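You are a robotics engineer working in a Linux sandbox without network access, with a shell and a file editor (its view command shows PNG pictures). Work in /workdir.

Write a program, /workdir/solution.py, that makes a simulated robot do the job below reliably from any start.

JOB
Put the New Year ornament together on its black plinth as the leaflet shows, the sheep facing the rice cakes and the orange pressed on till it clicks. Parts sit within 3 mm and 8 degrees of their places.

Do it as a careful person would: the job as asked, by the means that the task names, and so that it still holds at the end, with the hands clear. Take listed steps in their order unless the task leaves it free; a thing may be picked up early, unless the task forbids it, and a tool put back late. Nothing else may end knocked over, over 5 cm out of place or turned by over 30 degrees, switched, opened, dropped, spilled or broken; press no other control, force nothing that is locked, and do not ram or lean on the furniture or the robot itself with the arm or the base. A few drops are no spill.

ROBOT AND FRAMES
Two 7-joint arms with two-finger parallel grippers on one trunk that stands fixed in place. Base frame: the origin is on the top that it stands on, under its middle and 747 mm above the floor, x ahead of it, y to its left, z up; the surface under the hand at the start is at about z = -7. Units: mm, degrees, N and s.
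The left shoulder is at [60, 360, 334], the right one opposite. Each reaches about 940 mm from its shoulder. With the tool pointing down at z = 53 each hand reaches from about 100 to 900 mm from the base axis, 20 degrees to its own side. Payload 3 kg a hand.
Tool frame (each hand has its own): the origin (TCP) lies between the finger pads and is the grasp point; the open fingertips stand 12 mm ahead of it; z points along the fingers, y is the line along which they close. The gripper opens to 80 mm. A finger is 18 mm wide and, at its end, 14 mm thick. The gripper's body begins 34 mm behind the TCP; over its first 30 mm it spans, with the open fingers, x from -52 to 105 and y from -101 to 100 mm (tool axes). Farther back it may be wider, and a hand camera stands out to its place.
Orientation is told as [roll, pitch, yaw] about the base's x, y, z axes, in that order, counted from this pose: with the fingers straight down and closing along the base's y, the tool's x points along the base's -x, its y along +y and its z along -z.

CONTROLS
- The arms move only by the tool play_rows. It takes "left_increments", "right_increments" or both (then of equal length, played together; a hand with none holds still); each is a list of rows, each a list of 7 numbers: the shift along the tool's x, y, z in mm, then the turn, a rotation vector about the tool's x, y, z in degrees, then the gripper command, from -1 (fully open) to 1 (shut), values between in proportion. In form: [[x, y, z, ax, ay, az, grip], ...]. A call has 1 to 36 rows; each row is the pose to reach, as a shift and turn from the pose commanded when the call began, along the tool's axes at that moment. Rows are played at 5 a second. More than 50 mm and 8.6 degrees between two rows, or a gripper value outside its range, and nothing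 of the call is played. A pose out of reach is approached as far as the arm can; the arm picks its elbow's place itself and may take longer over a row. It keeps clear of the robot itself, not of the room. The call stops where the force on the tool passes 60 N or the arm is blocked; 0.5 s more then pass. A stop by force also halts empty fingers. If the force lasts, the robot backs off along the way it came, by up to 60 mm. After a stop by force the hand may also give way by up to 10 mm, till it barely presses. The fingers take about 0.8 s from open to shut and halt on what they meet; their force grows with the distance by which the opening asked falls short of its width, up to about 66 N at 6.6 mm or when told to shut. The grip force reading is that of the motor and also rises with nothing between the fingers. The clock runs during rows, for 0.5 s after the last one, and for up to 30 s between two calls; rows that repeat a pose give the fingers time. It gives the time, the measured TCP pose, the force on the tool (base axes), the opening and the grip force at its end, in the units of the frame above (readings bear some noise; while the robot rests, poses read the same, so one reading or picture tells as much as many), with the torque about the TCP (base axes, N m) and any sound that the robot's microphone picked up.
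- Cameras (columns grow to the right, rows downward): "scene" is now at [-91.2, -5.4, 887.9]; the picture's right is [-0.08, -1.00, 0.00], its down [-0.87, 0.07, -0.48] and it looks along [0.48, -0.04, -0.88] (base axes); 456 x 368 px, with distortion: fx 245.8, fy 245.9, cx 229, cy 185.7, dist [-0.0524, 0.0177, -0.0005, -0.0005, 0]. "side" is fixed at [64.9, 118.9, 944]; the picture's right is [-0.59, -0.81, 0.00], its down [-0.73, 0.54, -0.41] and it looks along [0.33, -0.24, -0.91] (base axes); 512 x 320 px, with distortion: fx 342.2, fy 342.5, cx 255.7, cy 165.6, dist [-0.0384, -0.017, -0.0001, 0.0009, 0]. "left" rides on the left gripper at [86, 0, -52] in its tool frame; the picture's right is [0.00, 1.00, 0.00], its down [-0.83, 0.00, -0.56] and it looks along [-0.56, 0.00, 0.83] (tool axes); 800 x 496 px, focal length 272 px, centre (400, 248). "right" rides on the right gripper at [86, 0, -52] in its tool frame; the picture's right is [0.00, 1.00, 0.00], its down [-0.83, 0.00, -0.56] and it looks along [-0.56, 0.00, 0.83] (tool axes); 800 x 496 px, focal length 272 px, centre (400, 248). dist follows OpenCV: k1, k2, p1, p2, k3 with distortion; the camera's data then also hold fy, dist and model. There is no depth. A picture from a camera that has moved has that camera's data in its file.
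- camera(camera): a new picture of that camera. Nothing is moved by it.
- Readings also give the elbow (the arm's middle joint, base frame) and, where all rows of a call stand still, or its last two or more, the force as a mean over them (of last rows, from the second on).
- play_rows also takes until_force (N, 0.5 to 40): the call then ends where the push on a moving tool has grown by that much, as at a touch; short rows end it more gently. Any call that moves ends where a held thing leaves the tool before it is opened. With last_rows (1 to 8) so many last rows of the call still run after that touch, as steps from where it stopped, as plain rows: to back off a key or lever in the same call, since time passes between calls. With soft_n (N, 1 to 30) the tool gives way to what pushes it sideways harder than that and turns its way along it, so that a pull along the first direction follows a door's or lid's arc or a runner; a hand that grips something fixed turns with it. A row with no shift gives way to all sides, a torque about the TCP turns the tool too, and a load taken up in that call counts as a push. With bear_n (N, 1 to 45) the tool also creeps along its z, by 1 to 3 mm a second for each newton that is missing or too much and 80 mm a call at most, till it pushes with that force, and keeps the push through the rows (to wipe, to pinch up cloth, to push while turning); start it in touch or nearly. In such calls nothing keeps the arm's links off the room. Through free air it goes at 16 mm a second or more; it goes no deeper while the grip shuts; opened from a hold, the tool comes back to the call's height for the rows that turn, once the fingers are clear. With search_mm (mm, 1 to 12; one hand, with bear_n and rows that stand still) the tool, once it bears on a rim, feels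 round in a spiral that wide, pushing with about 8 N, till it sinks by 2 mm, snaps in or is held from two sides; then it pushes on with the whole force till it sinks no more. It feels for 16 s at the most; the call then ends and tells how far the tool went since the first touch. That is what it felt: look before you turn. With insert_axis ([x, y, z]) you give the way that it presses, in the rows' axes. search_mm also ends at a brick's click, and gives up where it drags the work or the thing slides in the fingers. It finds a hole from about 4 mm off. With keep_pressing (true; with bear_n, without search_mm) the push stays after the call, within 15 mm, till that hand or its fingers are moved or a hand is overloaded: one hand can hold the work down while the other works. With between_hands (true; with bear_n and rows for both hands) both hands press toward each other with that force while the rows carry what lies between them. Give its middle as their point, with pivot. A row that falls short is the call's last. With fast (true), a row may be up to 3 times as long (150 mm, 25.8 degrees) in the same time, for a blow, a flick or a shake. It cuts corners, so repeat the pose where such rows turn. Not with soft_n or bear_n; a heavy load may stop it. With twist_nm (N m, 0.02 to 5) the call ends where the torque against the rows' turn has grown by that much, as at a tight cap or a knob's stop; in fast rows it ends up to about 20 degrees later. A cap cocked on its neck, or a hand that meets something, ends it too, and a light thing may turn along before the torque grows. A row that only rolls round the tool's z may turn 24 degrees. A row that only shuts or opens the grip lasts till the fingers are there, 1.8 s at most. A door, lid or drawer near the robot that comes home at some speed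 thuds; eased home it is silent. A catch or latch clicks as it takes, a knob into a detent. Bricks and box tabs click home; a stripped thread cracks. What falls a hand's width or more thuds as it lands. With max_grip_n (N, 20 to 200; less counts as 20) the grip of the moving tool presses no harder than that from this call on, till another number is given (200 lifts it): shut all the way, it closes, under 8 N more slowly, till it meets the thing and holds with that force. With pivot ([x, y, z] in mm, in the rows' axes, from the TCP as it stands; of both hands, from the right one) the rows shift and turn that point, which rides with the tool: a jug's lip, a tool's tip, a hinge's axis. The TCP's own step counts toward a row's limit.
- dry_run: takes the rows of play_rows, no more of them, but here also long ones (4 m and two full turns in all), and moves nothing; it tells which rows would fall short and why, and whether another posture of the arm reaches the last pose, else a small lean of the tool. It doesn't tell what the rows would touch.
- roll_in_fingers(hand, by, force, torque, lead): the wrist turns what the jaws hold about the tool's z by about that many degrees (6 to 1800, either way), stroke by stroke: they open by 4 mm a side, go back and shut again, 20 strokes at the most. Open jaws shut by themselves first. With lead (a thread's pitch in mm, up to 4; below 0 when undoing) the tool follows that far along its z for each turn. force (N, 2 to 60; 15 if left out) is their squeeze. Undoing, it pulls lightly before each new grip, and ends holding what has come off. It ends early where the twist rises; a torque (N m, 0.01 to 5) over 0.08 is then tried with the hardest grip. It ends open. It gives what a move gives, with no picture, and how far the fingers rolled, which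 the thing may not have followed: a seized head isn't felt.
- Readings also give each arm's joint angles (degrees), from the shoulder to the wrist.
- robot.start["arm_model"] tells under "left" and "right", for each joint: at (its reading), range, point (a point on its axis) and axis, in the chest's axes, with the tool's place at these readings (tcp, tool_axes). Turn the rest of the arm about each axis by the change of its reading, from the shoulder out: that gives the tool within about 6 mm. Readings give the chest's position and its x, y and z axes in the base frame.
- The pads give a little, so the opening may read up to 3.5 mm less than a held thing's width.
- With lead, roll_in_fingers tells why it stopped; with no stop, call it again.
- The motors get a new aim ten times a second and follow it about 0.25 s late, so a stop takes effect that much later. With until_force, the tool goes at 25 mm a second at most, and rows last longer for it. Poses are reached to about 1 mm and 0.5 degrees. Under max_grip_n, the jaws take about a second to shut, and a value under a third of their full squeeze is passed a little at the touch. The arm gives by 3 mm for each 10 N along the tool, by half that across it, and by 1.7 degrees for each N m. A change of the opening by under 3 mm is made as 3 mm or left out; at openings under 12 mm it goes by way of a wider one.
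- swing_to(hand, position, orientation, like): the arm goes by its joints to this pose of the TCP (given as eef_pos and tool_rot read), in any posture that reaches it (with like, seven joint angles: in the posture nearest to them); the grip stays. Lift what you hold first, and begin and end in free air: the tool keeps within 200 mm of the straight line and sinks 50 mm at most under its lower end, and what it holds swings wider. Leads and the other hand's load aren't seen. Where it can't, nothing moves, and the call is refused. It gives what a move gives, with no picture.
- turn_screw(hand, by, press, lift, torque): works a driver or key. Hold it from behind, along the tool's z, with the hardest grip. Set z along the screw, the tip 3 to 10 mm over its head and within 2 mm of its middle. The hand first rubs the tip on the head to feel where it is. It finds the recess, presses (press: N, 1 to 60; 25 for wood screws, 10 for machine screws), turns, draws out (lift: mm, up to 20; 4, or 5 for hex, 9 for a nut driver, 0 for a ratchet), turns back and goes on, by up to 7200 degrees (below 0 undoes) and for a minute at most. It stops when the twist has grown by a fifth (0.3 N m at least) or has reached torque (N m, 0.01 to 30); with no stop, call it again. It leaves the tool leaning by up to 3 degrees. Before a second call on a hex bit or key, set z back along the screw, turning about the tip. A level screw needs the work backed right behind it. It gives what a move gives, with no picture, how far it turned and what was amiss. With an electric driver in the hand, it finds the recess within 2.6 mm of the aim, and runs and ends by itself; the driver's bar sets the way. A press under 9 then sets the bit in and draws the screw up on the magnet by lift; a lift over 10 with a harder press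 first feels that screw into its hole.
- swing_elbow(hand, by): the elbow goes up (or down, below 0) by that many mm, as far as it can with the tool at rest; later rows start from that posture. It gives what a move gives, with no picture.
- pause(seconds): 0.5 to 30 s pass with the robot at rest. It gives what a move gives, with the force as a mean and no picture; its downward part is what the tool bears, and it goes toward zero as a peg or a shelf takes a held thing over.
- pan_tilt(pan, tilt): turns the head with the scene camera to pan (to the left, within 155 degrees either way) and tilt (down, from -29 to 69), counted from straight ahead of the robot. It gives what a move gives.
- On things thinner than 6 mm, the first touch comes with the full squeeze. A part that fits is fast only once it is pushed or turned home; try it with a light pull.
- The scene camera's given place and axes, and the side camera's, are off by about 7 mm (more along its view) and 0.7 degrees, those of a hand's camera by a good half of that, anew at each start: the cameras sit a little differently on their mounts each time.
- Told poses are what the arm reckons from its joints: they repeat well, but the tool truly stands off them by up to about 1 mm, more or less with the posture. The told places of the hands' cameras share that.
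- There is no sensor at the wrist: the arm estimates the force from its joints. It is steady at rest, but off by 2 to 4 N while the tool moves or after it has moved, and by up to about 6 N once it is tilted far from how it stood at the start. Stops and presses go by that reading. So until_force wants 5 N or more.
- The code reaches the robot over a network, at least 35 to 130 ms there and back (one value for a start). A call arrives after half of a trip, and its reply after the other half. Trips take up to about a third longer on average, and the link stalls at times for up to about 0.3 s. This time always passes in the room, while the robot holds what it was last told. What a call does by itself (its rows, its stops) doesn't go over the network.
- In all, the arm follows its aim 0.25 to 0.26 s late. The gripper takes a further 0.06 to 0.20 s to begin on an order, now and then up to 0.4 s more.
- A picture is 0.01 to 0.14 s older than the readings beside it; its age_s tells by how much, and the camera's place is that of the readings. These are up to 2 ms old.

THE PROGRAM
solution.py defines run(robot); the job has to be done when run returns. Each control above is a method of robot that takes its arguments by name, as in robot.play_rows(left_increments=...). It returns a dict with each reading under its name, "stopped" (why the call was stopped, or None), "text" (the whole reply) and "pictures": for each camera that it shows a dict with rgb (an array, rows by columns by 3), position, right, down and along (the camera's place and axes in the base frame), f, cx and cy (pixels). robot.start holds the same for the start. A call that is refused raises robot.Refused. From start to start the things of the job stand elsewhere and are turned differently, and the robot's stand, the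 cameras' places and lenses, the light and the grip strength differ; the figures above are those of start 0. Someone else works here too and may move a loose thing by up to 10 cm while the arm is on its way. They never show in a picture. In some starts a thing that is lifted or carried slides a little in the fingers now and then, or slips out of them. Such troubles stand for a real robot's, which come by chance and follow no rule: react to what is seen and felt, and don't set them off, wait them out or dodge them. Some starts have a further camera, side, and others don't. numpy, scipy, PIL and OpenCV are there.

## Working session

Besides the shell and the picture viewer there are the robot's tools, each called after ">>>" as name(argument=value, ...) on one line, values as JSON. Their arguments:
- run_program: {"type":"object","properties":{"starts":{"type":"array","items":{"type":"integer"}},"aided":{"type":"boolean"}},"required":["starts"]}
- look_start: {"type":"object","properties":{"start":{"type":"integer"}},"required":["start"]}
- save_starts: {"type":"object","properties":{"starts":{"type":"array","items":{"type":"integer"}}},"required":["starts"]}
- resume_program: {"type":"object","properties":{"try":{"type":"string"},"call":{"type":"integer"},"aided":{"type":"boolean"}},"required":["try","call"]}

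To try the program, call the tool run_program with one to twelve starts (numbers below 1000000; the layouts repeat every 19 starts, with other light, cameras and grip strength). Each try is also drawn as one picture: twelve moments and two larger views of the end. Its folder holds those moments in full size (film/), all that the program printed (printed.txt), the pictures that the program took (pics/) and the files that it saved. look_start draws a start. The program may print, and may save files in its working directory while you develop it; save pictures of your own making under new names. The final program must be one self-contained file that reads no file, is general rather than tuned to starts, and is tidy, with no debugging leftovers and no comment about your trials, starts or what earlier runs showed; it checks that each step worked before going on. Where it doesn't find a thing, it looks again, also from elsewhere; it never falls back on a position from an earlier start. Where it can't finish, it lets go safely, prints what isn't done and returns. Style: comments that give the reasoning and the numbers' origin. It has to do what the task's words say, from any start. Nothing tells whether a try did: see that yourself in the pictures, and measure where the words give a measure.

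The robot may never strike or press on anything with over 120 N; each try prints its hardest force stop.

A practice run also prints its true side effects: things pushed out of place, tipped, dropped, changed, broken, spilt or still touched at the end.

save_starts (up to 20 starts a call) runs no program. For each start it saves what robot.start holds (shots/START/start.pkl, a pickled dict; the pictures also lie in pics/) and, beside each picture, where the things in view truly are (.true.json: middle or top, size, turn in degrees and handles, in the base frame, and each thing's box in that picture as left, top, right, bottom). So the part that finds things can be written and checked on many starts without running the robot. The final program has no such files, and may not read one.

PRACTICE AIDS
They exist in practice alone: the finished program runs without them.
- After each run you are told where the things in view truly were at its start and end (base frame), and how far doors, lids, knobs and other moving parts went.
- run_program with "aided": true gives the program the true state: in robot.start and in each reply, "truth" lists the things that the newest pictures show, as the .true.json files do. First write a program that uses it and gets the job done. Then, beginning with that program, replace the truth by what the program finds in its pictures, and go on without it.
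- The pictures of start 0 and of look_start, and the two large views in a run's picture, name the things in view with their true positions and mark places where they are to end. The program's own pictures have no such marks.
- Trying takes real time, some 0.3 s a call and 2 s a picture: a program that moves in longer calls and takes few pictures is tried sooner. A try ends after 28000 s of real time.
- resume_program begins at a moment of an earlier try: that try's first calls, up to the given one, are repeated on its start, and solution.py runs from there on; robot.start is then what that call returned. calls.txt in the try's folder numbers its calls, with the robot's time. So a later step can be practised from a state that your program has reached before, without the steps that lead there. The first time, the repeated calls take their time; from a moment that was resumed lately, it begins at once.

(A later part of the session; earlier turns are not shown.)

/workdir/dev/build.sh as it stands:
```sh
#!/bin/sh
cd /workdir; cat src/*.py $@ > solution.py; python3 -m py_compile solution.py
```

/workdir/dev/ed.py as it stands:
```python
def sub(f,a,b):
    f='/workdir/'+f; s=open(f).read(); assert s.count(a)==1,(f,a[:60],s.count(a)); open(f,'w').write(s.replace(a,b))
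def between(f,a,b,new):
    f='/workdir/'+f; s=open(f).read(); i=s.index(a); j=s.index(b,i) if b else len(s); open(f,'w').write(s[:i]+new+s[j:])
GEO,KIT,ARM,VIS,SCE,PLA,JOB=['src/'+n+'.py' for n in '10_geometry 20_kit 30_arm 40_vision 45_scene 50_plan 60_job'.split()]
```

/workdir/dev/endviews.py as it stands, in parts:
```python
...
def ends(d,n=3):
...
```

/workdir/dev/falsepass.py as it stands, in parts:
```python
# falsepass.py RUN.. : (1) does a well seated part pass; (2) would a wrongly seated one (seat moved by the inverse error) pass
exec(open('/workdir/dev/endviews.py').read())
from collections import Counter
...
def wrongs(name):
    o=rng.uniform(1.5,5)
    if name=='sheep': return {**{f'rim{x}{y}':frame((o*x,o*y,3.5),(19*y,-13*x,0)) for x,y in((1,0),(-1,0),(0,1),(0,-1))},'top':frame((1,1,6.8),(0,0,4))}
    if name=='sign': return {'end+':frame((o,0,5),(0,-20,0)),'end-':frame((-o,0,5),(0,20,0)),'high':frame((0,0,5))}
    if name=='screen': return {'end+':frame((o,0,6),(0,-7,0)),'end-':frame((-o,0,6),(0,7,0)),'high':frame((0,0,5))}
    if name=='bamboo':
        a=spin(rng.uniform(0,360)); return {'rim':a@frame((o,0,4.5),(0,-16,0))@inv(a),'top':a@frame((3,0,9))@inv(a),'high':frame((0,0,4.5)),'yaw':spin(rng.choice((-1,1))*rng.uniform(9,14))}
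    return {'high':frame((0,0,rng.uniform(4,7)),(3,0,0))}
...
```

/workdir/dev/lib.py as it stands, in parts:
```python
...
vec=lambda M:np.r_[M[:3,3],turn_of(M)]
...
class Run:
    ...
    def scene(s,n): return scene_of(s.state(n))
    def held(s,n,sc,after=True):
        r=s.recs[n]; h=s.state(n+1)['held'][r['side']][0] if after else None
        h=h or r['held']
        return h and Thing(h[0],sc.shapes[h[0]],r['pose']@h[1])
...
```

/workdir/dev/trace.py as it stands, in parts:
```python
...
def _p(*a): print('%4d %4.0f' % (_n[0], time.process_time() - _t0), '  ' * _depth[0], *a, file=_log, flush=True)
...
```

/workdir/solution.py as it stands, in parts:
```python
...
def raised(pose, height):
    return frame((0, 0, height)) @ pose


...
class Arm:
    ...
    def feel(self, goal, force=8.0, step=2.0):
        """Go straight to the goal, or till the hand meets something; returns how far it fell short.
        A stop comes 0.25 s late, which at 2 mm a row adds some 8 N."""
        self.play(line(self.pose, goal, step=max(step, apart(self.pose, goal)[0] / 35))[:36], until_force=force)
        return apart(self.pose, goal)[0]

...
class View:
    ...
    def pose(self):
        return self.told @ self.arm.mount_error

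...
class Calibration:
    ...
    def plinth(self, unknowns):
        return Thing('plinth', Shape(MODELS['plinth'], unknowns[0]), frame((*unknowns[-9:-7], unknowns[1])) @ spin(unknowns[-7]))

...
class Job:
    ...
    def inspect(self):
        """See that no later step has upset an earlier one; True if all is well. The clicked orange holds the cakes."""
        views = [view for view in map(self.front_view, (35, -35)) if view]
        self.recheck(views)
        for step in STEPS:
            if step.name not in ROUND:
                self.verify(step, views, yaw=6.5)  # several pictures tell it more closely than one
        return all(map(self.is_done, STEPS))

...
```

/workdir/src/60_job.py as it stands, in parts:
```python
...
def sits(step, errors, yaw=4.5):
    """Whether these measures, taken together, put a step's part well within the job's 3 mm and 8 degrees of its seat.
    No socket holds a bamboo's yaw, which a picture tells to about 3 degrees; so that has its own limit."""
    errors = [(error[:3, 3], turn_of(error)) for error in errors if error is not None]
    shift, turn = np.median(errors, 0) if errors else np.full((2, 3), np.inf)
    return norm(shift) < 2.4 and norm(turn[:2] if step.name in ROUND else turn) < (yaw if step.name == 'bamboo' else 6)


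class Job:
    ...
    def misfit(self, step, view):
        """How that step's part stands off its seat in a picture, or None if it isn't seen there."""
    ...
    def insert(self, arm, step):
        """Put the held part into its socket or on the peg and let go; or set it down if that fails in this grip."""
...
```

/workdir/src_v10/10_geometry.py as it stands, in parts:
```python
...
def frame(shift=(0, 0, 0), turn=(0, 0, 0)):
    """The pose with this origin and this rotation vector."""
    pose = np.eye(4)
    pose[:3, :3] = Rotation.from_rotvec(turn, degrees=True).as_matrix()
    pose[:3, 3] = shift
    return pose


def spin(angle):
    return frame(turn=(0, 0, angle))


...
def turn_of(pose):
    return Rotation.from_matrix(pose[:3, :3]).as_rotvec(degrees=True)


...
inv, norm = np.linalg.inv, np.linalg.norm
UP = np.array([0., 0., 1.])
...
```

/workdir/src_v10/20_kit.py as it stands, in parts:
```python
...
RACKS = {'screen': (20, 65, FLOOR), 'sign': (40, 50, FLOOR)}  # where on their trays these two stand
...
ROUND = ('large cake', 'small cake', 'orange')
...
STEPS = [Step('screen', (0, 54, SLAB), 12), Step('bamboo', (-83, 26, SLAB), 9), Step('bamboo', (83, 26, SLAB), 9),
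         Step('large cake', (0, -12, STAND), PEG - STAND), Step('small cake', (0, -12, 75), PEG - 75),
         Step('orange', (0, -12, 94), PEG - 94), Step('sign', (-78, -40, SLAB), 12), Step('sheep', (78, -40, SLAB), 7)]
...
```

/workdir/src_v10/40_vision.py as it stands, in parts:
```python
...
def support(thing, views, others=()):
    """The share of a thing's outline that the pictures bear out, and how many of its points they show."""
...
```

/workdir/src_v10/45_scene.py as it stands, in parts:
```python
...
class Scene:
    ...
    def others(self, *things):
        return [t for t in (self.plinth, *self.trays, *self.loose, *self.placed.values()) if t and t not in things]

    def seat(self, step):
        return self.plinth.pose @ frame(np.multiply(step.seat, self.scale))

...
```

```bash
cd /workdir; export OMP_NUM_THREADS=1 OPENBLAS_NUM_THREADS=1
python3 - <<'E'
import sys; sys.path.insert(0,'dev')
from ed import *
between(JOB,"# How a part may stand askew","         'bamboo': [spin(yaw)","""# How a part may stand askew at its seat, too far for a fit from the straight pose: a board leans in its slot or sticks
# half way down it, a bamboo is turned, and the sheep has an edge of its 31 by 21 mm base on the 7 mm high rim.
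ASKEW = {**dict.fromkeys(RACKS, [frame(turn=(lean, 0, 0)) for lean in (-3.5, 3.5)] + [frame(7 * UP, (0, a, 0)) for a in (-10, 0, 10)]),
""")
between(JOB,"def sits(","    return norm(shift) < 2.4",'''def sits(step, errors, yaw=4.5):
    """Whether these measures, taken together, put a step's part well within the job's 3 mm and 8 degrees of its seat.
    No socket holds a bamboo's yaw, which a picture tells to about 3 degrees; so that has its own limit."""
    seen = [(error[:3, 3], turn_of(error)) for error in errors if error is not None]
    if len(seen) <= (0 if step.name in ROUND else len(errors) / 2):  # from one side, a cocked part may look right
        return False
    shift, turn = np.median(seen, 0)
''')
E
sed -i "s/'high':frame((0,0,5))}\$/'high':frame((0,0,5))}/; s/if name=='sign': return {/if name=='sign': return {'e10':frame((-1,0,9),(0,10,0)),/" dev/falsepass.py
ls runs/*/cal.pkl | wc -l; cat /tmp/cache.log | grep ERR; time python3 dev/falsepass.py $(cd runs; ls -d 043_* 041_start7* 046_* 051_start132) 2>&1 | tail -48 | sed 's/bamboo.high//g'
```

```text
13
041_start75 
041_start76  bamboo/yaw 
041_start77 
041_start78 
041_start79 
043_start81
043_start82
043_start87 screen/high 
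043_start88 bamboo/ok bamboo/yaw
043_start89 bamboo/ok large cake/ok sign/ok
043_start90   large cake/ok
043_start91
043_start92 
043_start93  
043_start94 
043_start95 
043_start96   bamboo/yaw
046_start109  
046_start115  
051_start132 sheep/ok
('screen', 'end+') 20 wrong verdict: one view 0 two views 0
('screen', 'end-') 20 wrong verdict: one view 0 two views 0
('screen', 'high') 20 wrong verdict: one view 0 two views 1
('screen', 'ok') 20 wrong verdict: one view 0 two views 0
('bamboo', 'rim') 40 wrong verdict: one view 0 two views 0
('bamboo', 'top') 40 wrong verdict: one view 2 two views 0
('bamboo', 'high') 40 wrong verdict: one view 23 two views 20
('bamboo', 'yaw') 40 wrong verdict: one view 0 two views 3
('bamboo', 'ok') 40 wrong verdict: one view 1 two views 2
('large cake', 'high') 20 wrong verdict: one view 0 two views 0
('large cake', 'ok') 20 wrong verdict: one view 9 two views 2
('small cake', 'high') 20 wrong verdict: one view 0 two views 0
('small cake', 'ok') 20 wrong verdict: one view 2 two views 0
('orange', 'high') 20 wrong verdict: one view 1 two views 0
('orange', 'ok') 20 wrong verdict: one view 0 two views 0
('sign', 'e10') 20 wrong verdict: one view 0 two views 0
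('sign', 'end+') 20 wrong verdict: one view 0 two views 0
('sign', 'end-') 20 wrong verdict: one view 2 two views 0
('sign', 'high') 20 wrong verdict: one view 0 two views 0
('sign', 'ok') 20 wrong verdict: one view 1 two views 1
('sheep', 'rim10') 20 wrong verdict: one view 0 two views 0
('sheep', 'rim-10') 20 wrong verdict: one view 0 two views 0
('sheep', 'rim01') 20 wrong verdict: one view 0 two views 0
('sheep', 'rim0-1') 20 wrong verdict: one view 0 two views 0
('sheep', 'top') 20 wrong verdict: one view 0 two views 0
('sheep', 'ok') 20 wrong verdict: one view 2 two views 1
real	5m25.914s
user	5m21.674s
sys	0m0.756s
```

```bash
cd /workdir; export OMP_NUM_THREADS=1 OPENBLAS_NUM_THREADS=1
cat > /tmp/s4.py <<'E'
exec(open('/workdir/dev/endviews.py').read())
from collections import defaultdict
S=defaultdict(list)
for d in sys.argv[1:]:
    job,V=ends(d)
    if not job: continue
    sc=job.scene
    for v in V[1:]:
        for step in STEPS:
            if step.name in ROUND: continue
            e=job.misfit(step,v); part=sc.placed[step]; s,shown=support(part,[v],sc.others(part)); S[step.name].append(shown)
            if not sits(step,[e],6.5): print(d,v.n,STEPS.index(step),step.name,'%.2f %d'%(s,shown),e if e is None else vec(e).round(1),flush=True)
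for k,s in S.items(): print(k,len(s),np.percentile(s,(0,2,5,25,50,100)))
E
ls runs/*/cal.pkl | wc -l; time timeout 560 python3 /tmp/s4.py $(cd runs; ls -d 043_start8[89] 050_* 022_*;  ls */cal.pkl | cut -d/ -f1)
```

```text
20
022_start51 91 1 bamboo 0.00 0 None
022_start51 91 6 sign 0.00 0 None
022_start54 81 1 bamboo 0.00 0 None
022_start54 81 6 sign 0.00 0 None
043_start88 84 1 bamboo 0.24 164 None
043_start88 84 6 sign 0.63 46 [-0.2 -0.5  3.   0.8  0.  -0.8]
043_start89 88 1 bamboo 0.00 0 None
043_start89 88 6 sign 0.00 0 None
044_start102 419 1 bamboo 0.00 0 None
044_start102 419 6 sign 0.00 0 None
044_start105 530 1 bamboo 0.01 6 None
044_start108 514 1 bamboo 0.00 0 None
044_start108 514 6 sign 0.00 0 None
044_start99 403 1 bamboo 0.38 22 [ 0.3  0.6  0.1 -0.4 -1.4 -6.6]
045_start111 496 1 bamboo 0.00 0 None
045_start111 496 6 sign 0.00 0 None
051_start132 449 7 sheep 0.19 86 [  3.8   0.1   3.1  -0.1 -13.6  -0.3]
051_start132 454 7 sheep 0.22 70 [  3.6  -0.3   4.7   0.1 -14.5  -0.3]
screen 70 [100.8  129.12 165.76 259.83 276.78 328.8 ]
bamboo 140 [  0.     0.    21.33 128.61 140.67 235.35]
sign 70 [ 0.   0.   0.  43.6 45.2 48. ]
sheep 70 [ 66.27  67.06  69.25  72.85  81.81 127.4 ]
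real	2m56.446s
user	2m52.697s
sys	0m2.097s
```

```bash
cd /workdir; for r in 043_start89 043_start88; do grep -A400 "> inspect" runs/$r/trace.txt | grep "look_at\|verify" | cut -c1-130; done; grep -h -A400 "> inspect" runs/0[2-5]*/trace.txt | grep "> verify sheep" | sed 's/.*verify sheep//; s/[0-9]//g' | sort | uniq -c;  grep -h -A400 "> inspect" runs/0[2-5]*/trace.txt | grep "= misfit" | awk '{print $5, ($NF=="None")}' | sort | uniq -c; grep -n "def look_at" -A32 src/60_job.py;  grep -n "def handiest" -A6 src/60_job.py
```

```text
 409  188    = look_at right [302.9 -68.1  44. ] -> view89 
 409  189    = look_at right [302.9 -68.1  44. ] -> None 
 409  189    > verify screen (view89)
 409  189    > verify bamboo (view89)
 409  190    > verify bamboo (view89)
 409  190    > verify sign (view89)
 409  191    > verify sheep (view89)
 404  138    = look_at left [263.   -1.4  44. ] -> view83 
 409  138    = look_at left [263.   -1.4  44. ] -> view84 
 409  139    > verify screen (view83, view84)
 409  139    > verify bamboo (view83, view84)
 409  141    > verify bamboo (view83, view84)
 409  142    > verify sign (view83, view84)
 409  143    > verify sheep (view83, view84)
     22  (view)
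     69  (view, view)
    319 bamboo 0
      2 bamboo 1
    219 screen 0
     15 screen 1
    160 sheep 0
    164 sign 0
99:    def look_at(self, arm, target, distance, yaw=0.0, pitch=34.0):
100-        """A picture of the target, or None where the arm can't get there. If need be it is taken from farther off or, where
101-        the robot itself is in the way, aimed past the target; the lens is wide. At this pitch the camera looks straight down."""
102-        pose = spin(yaw) @ frame(turn=(0, pitch, 0)) @ DOWN
103-        for past, way in itertools.product((0, 60, 120) if target[0] < 260 else [0], (distance, distance + 100)):
104-            pose[:3, 3] = np.array((target[0] + past, target[1], self.scene.table + 20)) - pose[:3, :3] @ (CAMERA + way * SIGHT)
105-            legs = self.way_to(arm, pose, BLIND)
106-            if legs:
107-                arm.travel(legs[0])
108-                arm.opening = arm.opening if arm.held else OPEN
109-                arm.travel(*legs[1:])
110-                return arm.look()
111-
112-    def sweep(self, arm, places, distance):
113-        """Pictures from over these places, which are told for the left arm and mirrored for the right."""
114-        views = [self.look_at(arm, (x, y * SIDE[arm.side]), distance) for x, y in places]
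115-        return [view for view in views if view]
116-
117-    def handiest(self, place):
118-        return min(self.arms, key=lambda arm: stretch_cost(arm, tool_pose((*place[:2], 200))) - 0.3 * (arm is self.busy))
119-
120-    def calibrate(self, arm, calibration):
121-        """Find the plinth with this hand's camera, and measure it from several sides."""
122-        scene = self.scene
123-        for attempt in range(5):
124-            arm.mount_error = np.eye(4)
125-            views = self.sweep(arm, [(370 - 25 * attempt, 200 - 25 * attempt), (370 - 25 * attempt, -30)], 400)
126-            if not (scene.leaflet or scene.find_leaflet(views, 10)):
127-                continue
128-            scene.plinth = scene.find('plinth', scene.chart(views, ((310, 0), (270, 340)), 4))[1]
129-            for turn, pitch, distance in (0, 34, 270), (-85, 0, 230), (0, 0, 230), (85, 0, 230):
130-                views.append(self.look_at(arm, scene.plinth.middle, distance, turn + (10 * attempt - 45) * SIDE[arm.side], pitch))
131-            plinth = calibration.add([view for view in views if view], scene.plinth.pose)
117:    def handiest(self, place):
118-        return min(self.arms, key=lambda arm: stretch_cost(arm, tool_pose((*place[:2], 200))) - 0.3 * (arm is self.busy))
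119-
120-    def calibrate(self, arm, calibration):
121-        """Find the plinth with this hand's camera, and measure it from several sides."""
122-        scene = self.scene
123-        for attempt in range(5):
```

```bash
cd /workdir; export OMP_NUM_THREADS=1 OPENBLAS_NUM_THREADS=1
pkill -f dev/endviews.py
python3 - <<'E'
import sys; sys.path.insert(0,'dev')
from ed import *
sub(JOB,"        views = [view for view in map(self.front_view, (35, -35)) if view]\n","        views = list(itertools.islice(filter(None, map(self.front_view, (35, -35, 0, 70, -70))), 2))\n")
E
cat > dev/rimtest.py <<'E'

# dev only: mis-aims the sheep twice and lets go, to exercise the check and the recovery
_lower0 = Job.lower; _offs = []
def _rim(self, arm, goal, depth, *a):
    if arm.held.name == 'sheep' and norm((goal - self.scene.seat(STEPS[-1]))[:3, 3]) < 8:
        if not _offs:
            k = int(abs(self.robot.start['left_eef_pos'][0]) * 10) % 3
            _offs.extend([None, [(-3, 0, 0), (0, 2.5, 0), (0, -2.5, 0)][k], (3, 0, 0)])
        if _offs[-1]:
            off = _offs.pop(); _p('INJECT', off); print('inject', off)
            _lower0(self, arm, frame(self.scene.plinth.pose[:3, :3] @ off) @ goal, depth, [(0, 0)])
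            if (arm.pose @ arm.held.pose - goal)[2, 3] > depth + 1: arm.feel(raised(arm.pose, -4.5))
            return True
    return _lower0(self, arm, goal, depth, *a)
Job.lower = _rim
E
dev/build.sh dev/trace.py dev/rimtest.py
```

```text
(no output)
```

>>> run_program(starts=[133,134,135,136,137,138,139,140], aided=true)

```text
start 133: the program ran to its end; ended at 989 s after 612 calls; force stops 0; side effects: none; picture: runs/052_start133/film.png
truly, at the start (base frame, mm): ornament plinth middle [352.0, -97.0, 42.0], turned 7.0 degrees; large rice cake middle [294.0, 104.0, 9.0], turned -81.0 degrees; small rice cake middle [356.0, -311.0, 8.0], turned -81.0 degrees; gold screen middle [472.0, -355.0, 53.0], turned -81.0 degrees; bamboo decoration middle [381.0, 53.0, 31.0], turned 26.0 degrees; bamboo decoration middle [520.0, -327.0, 31.0], turned -40.0 degrees; greeting sign middle [383.0, 118.0, 29.0], turned -81.0 degrees; clay sheep middle [447.0, -222.0, 12.0], turned 1.0 degrees; wooden orange middle [253.0, 240.0, 4.0], turned 164.0 degrees; blue t-shirt middle [415.0, 420.0, 4.0], its own corners (two of the hem, then the upper outer ends) [[529.0, 462.0, 4.0], [540.0, 397.0, 1.0], [455.0, 353.0, 2.0], [435.0, 497.0, 4.0]], the middle of its top edge [537.0, 441.0, 0.0], 27% lying open; rice cake board middle [330.0, 148.0, 4.0], turned -81.0 degrees; ornament leaflet middle [593.0, -62.0, 126.0], turned -82.0 degrees; yuzu soap middle [611.0, 456.0, 12.0], turned -81.0 degrees; gold screen board middle [409.0, -346.0, 4.0], turned -81.0 degrees
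truly, at the end (base frame, mm): ornament plinth middle [304.0, -78.0, 42.0], turned -8.0 degrees; large rice cake middle [303.0, -89.0, 53.0], turned -84.0 degrees; small rice cake middle [303.0, -90.0, 72.0], turned -67.0 degrees; gold screen middle [311.0, -28.0, 66.0], turned -8.0 degrees; bamboo decoration middle [231.0, -43.0, 50.0], turned -6.0 degrees; bamboo decoration middle [385.0, -65.0, 50.0], turned -8.0 degrees; greeting sign middle [226.0, -105.0, 42.0], turned -8.0 degrees; clay sheep middle [369.0, -126.0, 31.0], turned -9.0 degrees; wooden orange middle [303.0, -89.0, 93.0], turned 121.0 degrees
inject (3, 0, 0)
sheep: the sheep does not sit in its place
inject (-3, 0, 0)
sheep: the sheep slid in the fingers as it was lifted
sheep: the sheep slid in the fingers as it was lifted
sheep: the sheep is not where it was
The ornament is together.

start 134: the program ran to its end; ended at 1159 s after 675 calls; force stops 0; side effects: none; picture: runs/052_start134/film.png
truly, at the start (base frame, mm): ornament plinth middle [216.0, 79.0, 49.0], turned 108.0 degrees; large rice cake middle [253.0, 262.0, 15.0], turned -80.0 degrees; small rice cake middle [308.0, -135.0, 13.0], turned -84.0 degrees; gold screen middle [428.0, -187.0, 60.0], turned -84.0 degrees; bamboo decoration middle [292.0, 418.0, 37.0], turned 135.0 degrees; bamboo decoration middle [492.0, -221.0, 37.0], turned -57.0 degrees; greeting sign middle [345.0, 279.0, 35.0], turned -80.0 degrees; clay sheep middle [374.0, -138.0, 23.0], turned 100.0 degrees; wooden orange middle [328.0, 203.0, 9.0], turned -10.0 degrees; ornament leaflet middle [553.0, 100.0, 130.0], turned -82.0 degrees; blue t-shirt middle [368.0, 582.0, 9.0], its own corners (two of the hem, then the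 upper outer ends) [[482.0, 627.0, 9.0], [493.0, 561.0, 6.0], [409.0, 516.0, 7.0], [386.0, 659.0, 9.0]], the middle of its top edge [490.0, 606.0, 5.0], 27% lying open; rice cake board middle [289.0, 309.0, 9.0], turned -80.0 degrees; yuzu soap middle [563.0, 622.0, 9.0], turned -80.0 degrees; gold screen board middle [362.0, -174.0, 9.0], turned -84.0 degrees
truly, at the end (base frame, mm): ornament plinth middle [213.0, 74.0, 49.0], turned 103.0 degrees; large rice cake middle [225.0, 77.0, 60.0], turned 25.0 degrees; small rice cake middle [225.0, 77.0, 81.0], turned -26.0 degrees; gold screen middle [158.0, 61.0, 74.0], turned 103.0 degrees; bamboo decoration middle [208.0, -12.0, 57.0], turned 105.0 degrees; bamboo decoration middle [170.0, 148.0, 57.0], turned 103.0 degrees; greeting sign middle [270.0, 9.0, 49.0], turned 103.0 degrees; clay sheep middle [234.0, 158.0, 44.0], turned 89.0 degrees; wooden orange middle [225.0, 77.0, 103.0], turned 57.0 degrees
inject (3, 0, 0)
sheep: the sheep does not sit in its place
inject (-3, 0, 0)
sheep: the sheep slid in the fingers as it was lifted
sheep: the sheep is not where it was
sheep: the sheep slid in the fingers as it was lifted
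sheep: the sheep slid in the fingers as it was lifted
sheep: the sheep is not where it was
sheep: the sheep is not where it was
sheep: the sheep is not where it was
sheep: the sheep is not where it was
sheep: the sheep is not where it was
sheep: the sheep is not where it was
sheep: the sheep is not where it was
sheep: the sheep is not where it was
sheep: the sheep is not where it was
Not done: the sheep could not be put in its place; the sheep is not in its place

start 135: the program ran to its end; ended at 1071 s after 683 calls; force stops 0; side effects: none; picture: runs/052_start135/film.png
truly, at the start (base frame, mm): ornament plinth middle [288.0, -88.0, 44.0], turned 165.0 degrees; large rice cake middle [312.0, 132.0, 10.0], turned -105.0 degrees; small rice cake middle [262.0, -328.0, 8.0], turned -77.0 degrees; gold screen middle [385.0, -365.0, 55.0], turned -77.0 degrees; bamboo decoration middle [259.0, 258.0, 33.0], turned 109.0 degrees; bamboo decoration middle [462.0, -495.0, 9.0], turned -168.0 degrees; greeting sign middle [402.0, 108.0, 30.0], turned -105.0 degrees; clay sheep middle [292.0, -253.0, 13.0], turned 52.0 degrees; wooden orange middle [342.0, 45.0, 5.0], turned 48.0 degrees; ornament leaflet middle [571.0, -104.0, 126.0], turned -93.0 degrees; gold screen board middle [319.0, -360.0, 5.0], turned -77.0 degrees; rice cake board middle [365.0, 158.0, 5.0], turned -105.0 degrees; blue t-shirt middle [504.0, 406.0, 4.0], its own corners (two of the hem, then the upper outer ends) [[625.0, 423.0, 5.0], [622.0, 357.0, 2.0], [529.0, 332.0, 3.0], [540.0, 477.0, 5.0]], the middle of its top edge [628.0, 401.0, 1.0], 27% lying open; yuzu soap middle [703.0, 400.0, 5.0], turned -93.0 degrees
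truly, at the end (base frame, mm): ornament plinth middle [243.0, -120.0, 44.0], turned 127.0 degrees; large rice cake middle [252.0, -113.0, 55.0], turned -124.0 degrees; small rice cake middle [252.0, -114.0, 76.0], turned 91.0 degrees; gold screen middle [201.0, -152.0, 69.0], turned 127.0 degrees; bamboo decoration middle [273.0, -200.0, 52.0], turned 131.0 degrees; bamboo decoration middle [174.0, -72.0, 52.0], turned 130.0 degrees; greeting sign middle [319.0, -159.0, 44.0], turned 127.0 degrees; clay sheep middle [230.0, -38.0, 32.0], turned 127.0 degrees; wooden orange middle [253.0, -113.0, 97.0], turned 3.0 degrees
inject (3, 0, 0)
sheep: the sheep does not sit in its place
sheep: the plinth has been moved
sheep: the sheep would not go in from this grip
inject (-3, 0, 0)
sheep: the sheep does not sit in its place
sheep: the plinth has been moved
The ornament is together.

start 136: the program ran to its end; ended at 1566 s after 899 calls; force stops 0; side effects: none; picture: runs/052_start136/film.png
truly, at the start (base frame, mm): ornament plinth middle [265.0, -60.0, 43.0], turned -150.0 degrees; large rice cake middle [236.0, 191.0, 10.0], turned -85.0 degrees; small rice cake middle [267.0, -226.0, 8.0], turned -85.0 degrees; gold screen middle [383.0, -279.0, 54.0], turned -85.0 degrees; bamboo decoration middle [237.0, 120.0, 32.0], turned -6.0 degrees; bamboo decoration middle [300.0, -310.0, 38.0], turned 163.0 degrees; greeting sign middle [327.0, 199.0, 30.0], turned -85.0 degrees; clay sheep middle [317.0, -366.0, 13.0], turned -3.0 degrees; wooden orange middle [300.0, 131.0, 5.0], turned 171.0 degrees; ornament leaflet middle [520.0, -70.0, 126.0], turned -86.0 degrees; yuzu soap middle [577.0, 520.0, 6.0], turned -85.0 degrees;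 rice cake board middle [276.0, 233.0, 5.0], turned -85.0 degrees; gold screen board middle [319.0, -265.0, 5.0], turned -85.0 degrees; blue t-shirt middle [379.0, 499.0, 5.0], its own corners (two of the hem, then the upper outer ends) [[496.0, 532.0, 5.0], [502.0, 466.0, 2.0], [414.0, 429.0, 3.0], [404.0, 574.0, 5.0]], the middle of its top edge [503.0, 510.0, 1.0], 27% lying open
truly, at the end (base frame, mm): ornament plinth middle [266.0, -93.0, 43.0], turned -176.0 degrees; large rice cake middle [266.0, -82.0, 54.0], turned -118.0 degrees; small rice cake middle [266.0, -82.0, 75.0], turned -123.0 degrees; gold screen middle [271.0, -149.0, 68.0], turned -176.0 degrees; bamboo decoration middle [348.0, -112.0, 51.0], turned -174.0 degrees; bamboo decoration middle [189.0, -124.0, 51.0], turned -152.0 degrees; greeting sign middle [338.0, -51.0, 43.0], turned -176.0 degrees; clay sheep middle [193.0, -63.0, 36.0], turned 170.0 degrees; wooden orange middle [265.0, -82.0, 96.0], turned 155.0 degrees
inject (3, 0, 0)
sheep: the sheep does not sit in its place
inject (-3, 0, 0)
sheep: the sheep slid in the fingers as it was lifted
sheep: the sheep slid in the fingers as it was lifted
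sheep: the sheep slid in the fingers as it was lifted
sheep: the sheep slid in the fingers as it was lifted
Not done: the sheep could not be put in its place; the sheep is not in its place

start 137: the program ran to its end; ended at 659 s after 438 calls; force stops 0; side effects: none; picture: runs/052_start137/film.png
truly, at the start (base frame, mm): ornament plinth middle [318.0, 1.0, 47.0], turned 164.0 degrees; large rice cake middle [335.0, 158.0, 14.0], turned -98.0 degrees; small rice cake middle [249.0, -276.0, 12.0], turned -86.0 degrees; gold screen middle [361.0, -331.0, 57.0], turned -86.0 degrees; bamboo decoration middle [298.0, 304.0, 35.0], turned -76.0 degrees; bamboo decoration middle [315.0, -359.0, 41.0], turned -33.0 degrees; greeting sign middle [424.0, 145.0, 33.0], turned -98.0 degrees; clay sheep middle [229.0, -389.0, 22.0], turned 8.0 degrees; wooden orange middle [507.0, 255.0, 9.0], turned 15.0 degrees; ornament leaflet middle [569.0, -64.0, 130.0], turned -101.0 degrees; blue t-shirt middle [544.0, 423.0, 9.0], its own corners (two of the hem, then the upper outer ends) [[667.0, 429.0, 9.0], [657.0, 363.0, 6.0], [563.0, 347.0, 7.0], [587.0, 491.0, 9.0]], the middle of its top edge [668.0, 406.0, 5.0], 27% lying open; rice cake board middle [383.0, 189.0, 9.0], turned -98.0 degrees; yuzu soap middle [742.0, 399.0, 27.0], turned 85.0 degrees
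truly, at the end (base frame, mm): ornament plinth middle [317.0, 2.0, 47.0], turned 164.0 degrees; large rice cake middle [320.0, 13.0, 57.0], turned -86.0 degrees; small rice cake middle [320.0, 12.0, 77.0], turned 25.0 degrees; gold screen middle [303.0, -47.0, 71.0], turned 164.0 degrees; bamboo decoration middle [235.0, 0.0, 54.0], turned 164.0 degrees; bamboo decoration middle [385.0, -44.0, 54.0], turned 165.0 degrees; greeting sign middle [399.0, 18.0, 47.0], turned 164.0 degrees; clay sheep middle [259.0, 58.0, 35.0], turned 164.0 degrees; wooden orange middle [320.0, 13.0, 98.0], turned -75.0 degrees
inject (3, 0, 0)
The ornament is together.

start 138: the program ran to its end; ended at 1190 s after 821 calls; force stops 0; side effects: none; picture: runs/052_start138/film.png
truly, at the start (base frame, mm): ornament plinth middle [290.0, -69.0, 50.0], turned -36.0 degrees; large rice cake middle [231.0, 174.0, 16.0], turned -75.0 degrees; small rice cake middle [341.0, -281.0, 14.0], turned -73.0 degrees; gold screen middle [467.0, -310.0, 61.0], turned -73.0 degrees; bamboo decoration middle [259.0, 98.0, 38.0], turned -4.0 degrees; bamboo decoration middle [419.0, -360.0, 44.0], turned 95.0 degrees; greeting sign middle [321.0, 198.0, 36.0], turned -75.0 degrees; clay sheep middle [412.0, -305.0, 24.0], turned 22.0 degrees; wooden orange middle [366.0, 303.0, 11.0], turned 78.0 degrees; ornament leaflet middle [545.0, 35.0, 131.0], turned -75.0 degrees; gold screen board middle [401.0, -309.0, 11.0], turned -73.0 degrees; rice cake board middle [264.0, 223.0, 11.0], turned -75.0 degrees; blue t-shirt middle [325.0, 483.0, 10.0], its own corners (two of the hem, then the upper outer ends) [[435.0, 537.0, 10.0], [452.0, 472.0, 7.0], [372.0, 420.0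, 8.0], [337.0, 561.0, 10.0]], the middle of its top edge [445.0, 516.0, 6.0], 27% lying open; yuzu soap middle [516.0, 538.0, 12.0], turned -75.0 degrees
truly, at the end (base frame, mm): ornament plinth middle [290.0, -69.0, 50.0], turned -36.0 degrees; large rice cake middle [283.0, -78.0, 61.0], turned -161.0 degrees; small rice cake middle [283.0, -79.0, 82.0], turned 21.0 degrees; gold screen middle [321.0, -27.0, 75.0], turned -36.0 degrees; bamboo decoration middle [239.0, -1.0, 58.0], turned -37.0 degrees; bamboo decoration middle [370.0, -97.0, 58.0], turned -38.0 degrees; greeting sign middle [205.0, -55.0, 50.0], turned -36.0 degrees; clay sheep middle [326.0, -144.0, 38.0], turned -36.0 degrees; wooden orange middle [283.0, -78.0, 103.0], turned 113.0 degrees
inject (3, 0, 0)
sheep: the sheep does not sit in its place
inject (0, 2.5, 0)
sheep: the sheep does not sit in its place
sheep: the sheep slipped out of the fingers
The ornament is together.

start 139: the program ran to its end; ended at 800 s after 576 calls; force stops 0; side effects: none; picture: runs/052_start139/film.png
truly, at the start (base frame, mm): ornament plinth middle [274.0, -64.0, 46.0], turned -106.0 degrees; large rice cake middle [295.0, 161.0, 13.0], turned -81.0 degrees; small rice cake middle [360.0, -244.0, 11.0], turned -86.0 degrees; gold screen middle [472.0, -298.0, 56.0], turned -86.0 degrees; bamboo decoration middle [255.0, 242.0, 40.0], turned -170.0 degrees; bamboo decoration middle [438.0, -337.0, 40.0], turned 97.0 degrees; greeting sign middle [383.0, 176.0, 32.0], turned -81.0 degrees; clay sheep middle [429.0, -228.0, 21.0], turned -28.0 degrees; wooden orange middle [345.0, 311.0, 8.0], turned 33.0 degrees; yuzu soap middle [610.0, 534.0, 8.0], turned -81.0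 degrees; blue t-shirt middle [414.0, 499.0, 8.0], its own corners (two of the hem, then the upper outer ends) [[529.0, 541.0, 8.0], [539.0, 475.0, 5.0], [454.0, 431.0, 6.0], [435.0, 576.0, 8.0]], the middle of its top edge [537.0, 519.0, 4.0], 27% lying open; ornament leaflet middle [592.0, 2.0, 129.0], turned -79.0 degrees; rice cake board middle [330.0, 205.0, 8.0], turned -81.0 degrees; gold screen board middle [410.0, -283.0, 8.0], turned -86.0 degrees
truly, at the end (base frame, mm): ornament plinth middle [292.0, -80.0, 46.0], turned -123.0 degrees; large rice cake middle [283.0, -74.0, 56.0], turned -142.0 degrees; small rice cake middle [282.0, -74.0, 76.0], turned -172.0 degrees; gold screen middle [334.0, -108.0, 70.0], turned -123.0 degrees; bamboo decoration middle [355.0, -28.0, 53.0], turned -122.0 degrees; bamboo decoration middle [270.0, -159.0, 53.0], turned -122.0 degrees; greeting sign middle [302.0, 1.0, 46.0], turned -123.0 degrees; clay sheep middle [221.0, -119.0, 34.0], turned -123.0 degrees; wooden orange middle [282.0, -74.0, 97.0], turned 55.0 degrees
inject (3, 0, 0)
sheep: the sheep does not sit in its place
sheep: the plinth has been moved
inject (0, 2.5, 0)
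sheep: the sheep does not sit in its place
The ornament is together.

start 140: the program ran to its end; ended at 1014 s after 658 calls; force stops 0; side effects: none; picture: runs/052_start140/film.png
truly, at the start (base frame, mm): 
truly, at the end (base frame, mm): ornament plinth middle [260.0, -34.0, 45.0], turned 154.0 degrees; large rice cake middle [265.0, -24.0, 56.0], turned -132.0 degrees; small rice cake middle [265.0, -24.0, 76.0], turned -67.0 degrees; gold screen middle [237.0, -81.0, 69.0], turned 154.0 degrees; bamboo decoration middle [177.0, -21.0, 53.0], turned 155.0 degrees; bamboo decoration middle [321.0, -92.0, 53.0], turned 156.0 degrees; greeting sign middle [346.0, -32.0, 45.0], turned 154.0 degrees; clay sheep middle [212.0, 34.0, 33.0], turned 154.0 degrees; wooden orange middle [265.0, -23.0, 97.0], turned 21.0 degrees
inject (3, 0, 0)
sheep: the sheep does not sit in its place
sheep: the plinth has been moved
inject (-3, 0, 0)
sheep: the sheep does not sit in its place
sheep: the sheep does not sit in its place
The ornament is together.
```

```bash
cd /workdir
grep -A62 "INJECT (3" runs/052_start139/trace.txt | grep -v "fit fitted\|= feel\|way_to" | cut -c1-215; sed -n 288,330p src/60_job.py
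```

```text
 367  185      INJECT (3, 0, 0)
 367  185      > lower left [ 218.4 -126.3   17.7   74.8   43.6  160.2   -0. ] 6.62 ((0, 0))
 368  185        play l 1 [-3.4 -1.8  3.2 -0.3 -0.  -0.3  1. ] {'until_force': 10} | pos [211.7, -127.7, 55.7] F [2.9, 3.7, 5.4] gap 20.0 43.6 |  
 369  185        play l 1 [-0.7 -1.2  1.6  0.3  0.3  0.   1. ] {'until_force': 10} | pos [211.3, -128.6, 55.7] F [2.1, 4.7, 11.3] gap 20.0 42.9 |  
 370  185        play l 1 [ 0.2 -1.   1.9  0.2 -0.2  0.5  1. ] {'until_force': 10} | pos [211.3, -128.6, 55.6] F [4.4, 3.9, 15.1] gap 20.0 43.2 |  
 371  185        play l 6 [-2.2 -3.5 11.3  0.2  0.2  0.2  1. ] {'until_force': 8.0} | pos [210.7, -127.5, 55.6] F [1.4, 0.9, 0.8] gap 20.0 42.8 | the force on the tool changed by as much as w 
 372  186        = watch_held left view82 -> 0.08 [ 3.37  0.2  28.2  -0.06  0.19 14.84 -0.  ]
 373  186      < lower -> False 
 374  186      play l 3 [-1.1 -1.1  4.2 -0.   0.  -0.   1. ] {'until_force': 8.0} | pos [209.9, -127.4, 55.5] F [0.9, 2.1, -0.4] gap 20.0 42.9 |  
 375  186      play l 2 [ 0.   0.  -0.  -0.  -0.  -0.   0.2] {} | pos [210.0, -127.4, 55.4] F [0.9, 2.2, -0.4] gap 30.9 0.1 |  
 377  186      > verify sheep (view83)
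 377  186        = watch_plinth view83 sheep -> 0.79 plinth[ 275.3  -62.3   -4.2   -0.    -0.  -105.3]
 377  186        = misfit sheep view83 -> [  3.6  -0.1   4.5   2.   -2.6 166.5   0. ] 
 382  186        = look_at left [275.3 -62.3  45. ] -> view84 
 382  186        = recheck (view84) -> () 
 382  187        = watch_plinth view84 sheep -> 0.74 plinth[ 274.8  -62.7   -4.1   -0.    -0.  -105.2]
 382  187        = misfit sheep view84 -> [  3.6  -0.1   4.3   3.3  -5.1 166.5   0. ] 
 387  187        = look_at left [274.8 -62.7  45. ] -> view85 
 387  187        = recheck (view85) -> () 
 387  187        = watch_plinth view85 sheep -> 0.73 plinth[ 275.   -62.7   -3.9   -0.    -0.  -105.2]
 387  187        = misfit sheep view85 -> [  3.5   0.    4.1  -0.4   0.8 167.8  -0. ] 
 392  187        = look_at left [275.  -62.7  45.3] -> view86 
 392  187        = recheck (view86) -> () 
 392  187        = watch_plinth view86 sheep -> 0.71 plinth[ 274.7  -62.8   -3.7   -0.    -0.  -105.3]
 392  187        = misfit sheep view86 -> [  3.4   0.1   4.7  -3.7   5.  165.2  -0. ] 
 392  188        ! verify the sheep does not sit in its place
 392  188      ! insert the sheep does not sit in its place
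 392  188    > look_round
 396  189      = look_at left [261.1  49.3] -> view87 
 399  189      = look_at left [261.1 -70.7] -> view88 
 402  189      = look_at left [211.1 -10.7] -> view89 
 402  189      = recheck (view87, view88, view89) -> () 
 402  190    = fetch sheep[ 218.  -127.8   18.9  -13.2   -9.5 -104.8] ((0, [ 218.7 -123.9   15.2   74.7    0.     0.     0. ]), (1.80, [ 219.1 -124.    16.6   74.7   45.5  165.9   -0. ]), (2.10, [ 219.  -124.    17.
 406  218    > take sheep[ 218.  -127.8   18.9  -13.2   -9.5 -104.8] Pick(left [ 75. -30.   0. 137.   0.  73. -46.] grip[ 5.4  0.  25.3  0.   0.  45.  -0. ] w20.7)
 408  218      = recheck (view90) -> () 
 410  218      settle sheep (view91) 0.57 [-0.36  0.38  0.25  0.62 -0.35 -0.38]
 412  218      settle sheep (view91, view92) 0.59 [-0.34  0.22  0.32  0.44 -0.44 -0.27]
 414  218      play l 9 [ 0.3 -0.3 25.   0.2  0.3  0.1  0.1] {'until_force': 8.0} | pos [217.7, -125.8, 44.4] F [1.9, 1.8, -0.2] gap 37.2 0.0 |  
 415  218      play l 2 [-0. -0.  0. -0.  0.  0.  1.] {'max_grip_n': 20} | pos [216.9, -126.1, 45.7] F [1.3, 2.1, 1.6] gap 25.5 17.4 |  
 416  218      play l 2 [ 0.  0.  0.  0.  0. -0.  1.] {'max_grip_n': 200} | pos [217.4, -125.8, 45.3] F [2.2, -1.2, -0.2] gap 20.8 45.0 |  
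 418  219      = watch_held left view93 -> 0.20 [ 5.51 -0.03 25.6  -0.06  0.03 45.26 -0.  ]
 418  219    = fetch sheep[ 218.  -127.8   18.9  -13.2   -9.5 -104.8] [28] -> True 
        return False

    def take(self, part, pick):
        """Grip a part and lift it."""
        scene, arm, grip = self.scene, pick.arm, pick.grip
        arm.opening = pick.opening
        self.approach(arm, pick.legs)
        scene.loose.remove(part)  # whatever goes wrong from here on, it has to be found anew
        views = []
        for way in 30, 25:
            views.append(arm.look())
            score, seen = scene.pin_down(part, views, scene.others(), 4)
            latest, shown = support(seen, views[-1:], scene.others())  # from near by, something may hide it
            if score < FOUND or latest < DOUBTED and shown > 20 or norm(seen.middle - part.middle) > 8:
                raise Trouble(f'the {part.name} is not where it was')
            twin_score, twin = scene.best_twin(seen, views, scene.others())
            if twin_score > score + CLEARLY:
                if apart(twin.pose, seen.pose)[1] > 10:
                    scene.loose.append(twin)  # from afar, it would be mistaken again
                    raise Trouble(f'the {part.name} is turned another way than it seemed')
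                seen = twin
            tool = seen.pose @ inv(part.pose) @ pick.tool
            arm.move(backed(tool, way), 20)
        if arm.feel(tool, step=3) < 3:
            arm.pinch()
        if arm.opening or not grip.width - 5 < arm.gap < pick.opening - SPARE + 2:  # the pads give by up to 3.5 mm
            self.let_go(arm)
            raise Trouble(f'the fingers did not get round the {part.name}')
        # The pads centre the part and square it; what the hand is off in their plane remains.
        error = inv(arm.pose) @ tool
        arm.holds = [frame(error[:3, 3] * (1, 0, 1), turn_of(error) * (0, 1, 0)) @ inv(grip.pose)]
        arm.held, arm.width, self.mishaps = part.at(arm.holds[0]), arm.gap, 0
        arm.move(scene.lifted(arm.pose, part), 8)
        self.watch_held(arm, arm.look())
        slide = apart(inv(arm.held.pose), grip.pose)[0]
        if arm.holds_by_end() or slide > (10 if part.name == 'screen' else 4.5):  # too little hold is left
            if self.set_down(arm, tool @ inv(grip.pose), max((arm.pose @ arm.held.pose - seen.pose)[2, 3] - 6, 0)):
                raise Trouble(f'the {part.name} slid in the fingers as it was lifted')

    def let_go(self, arm):
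        arm.held = None
        arm.grip(arm.opening or arm.gap + 1 + RELEASE)
        arm.move(backed(arm.pose, HOVER), 15)
```

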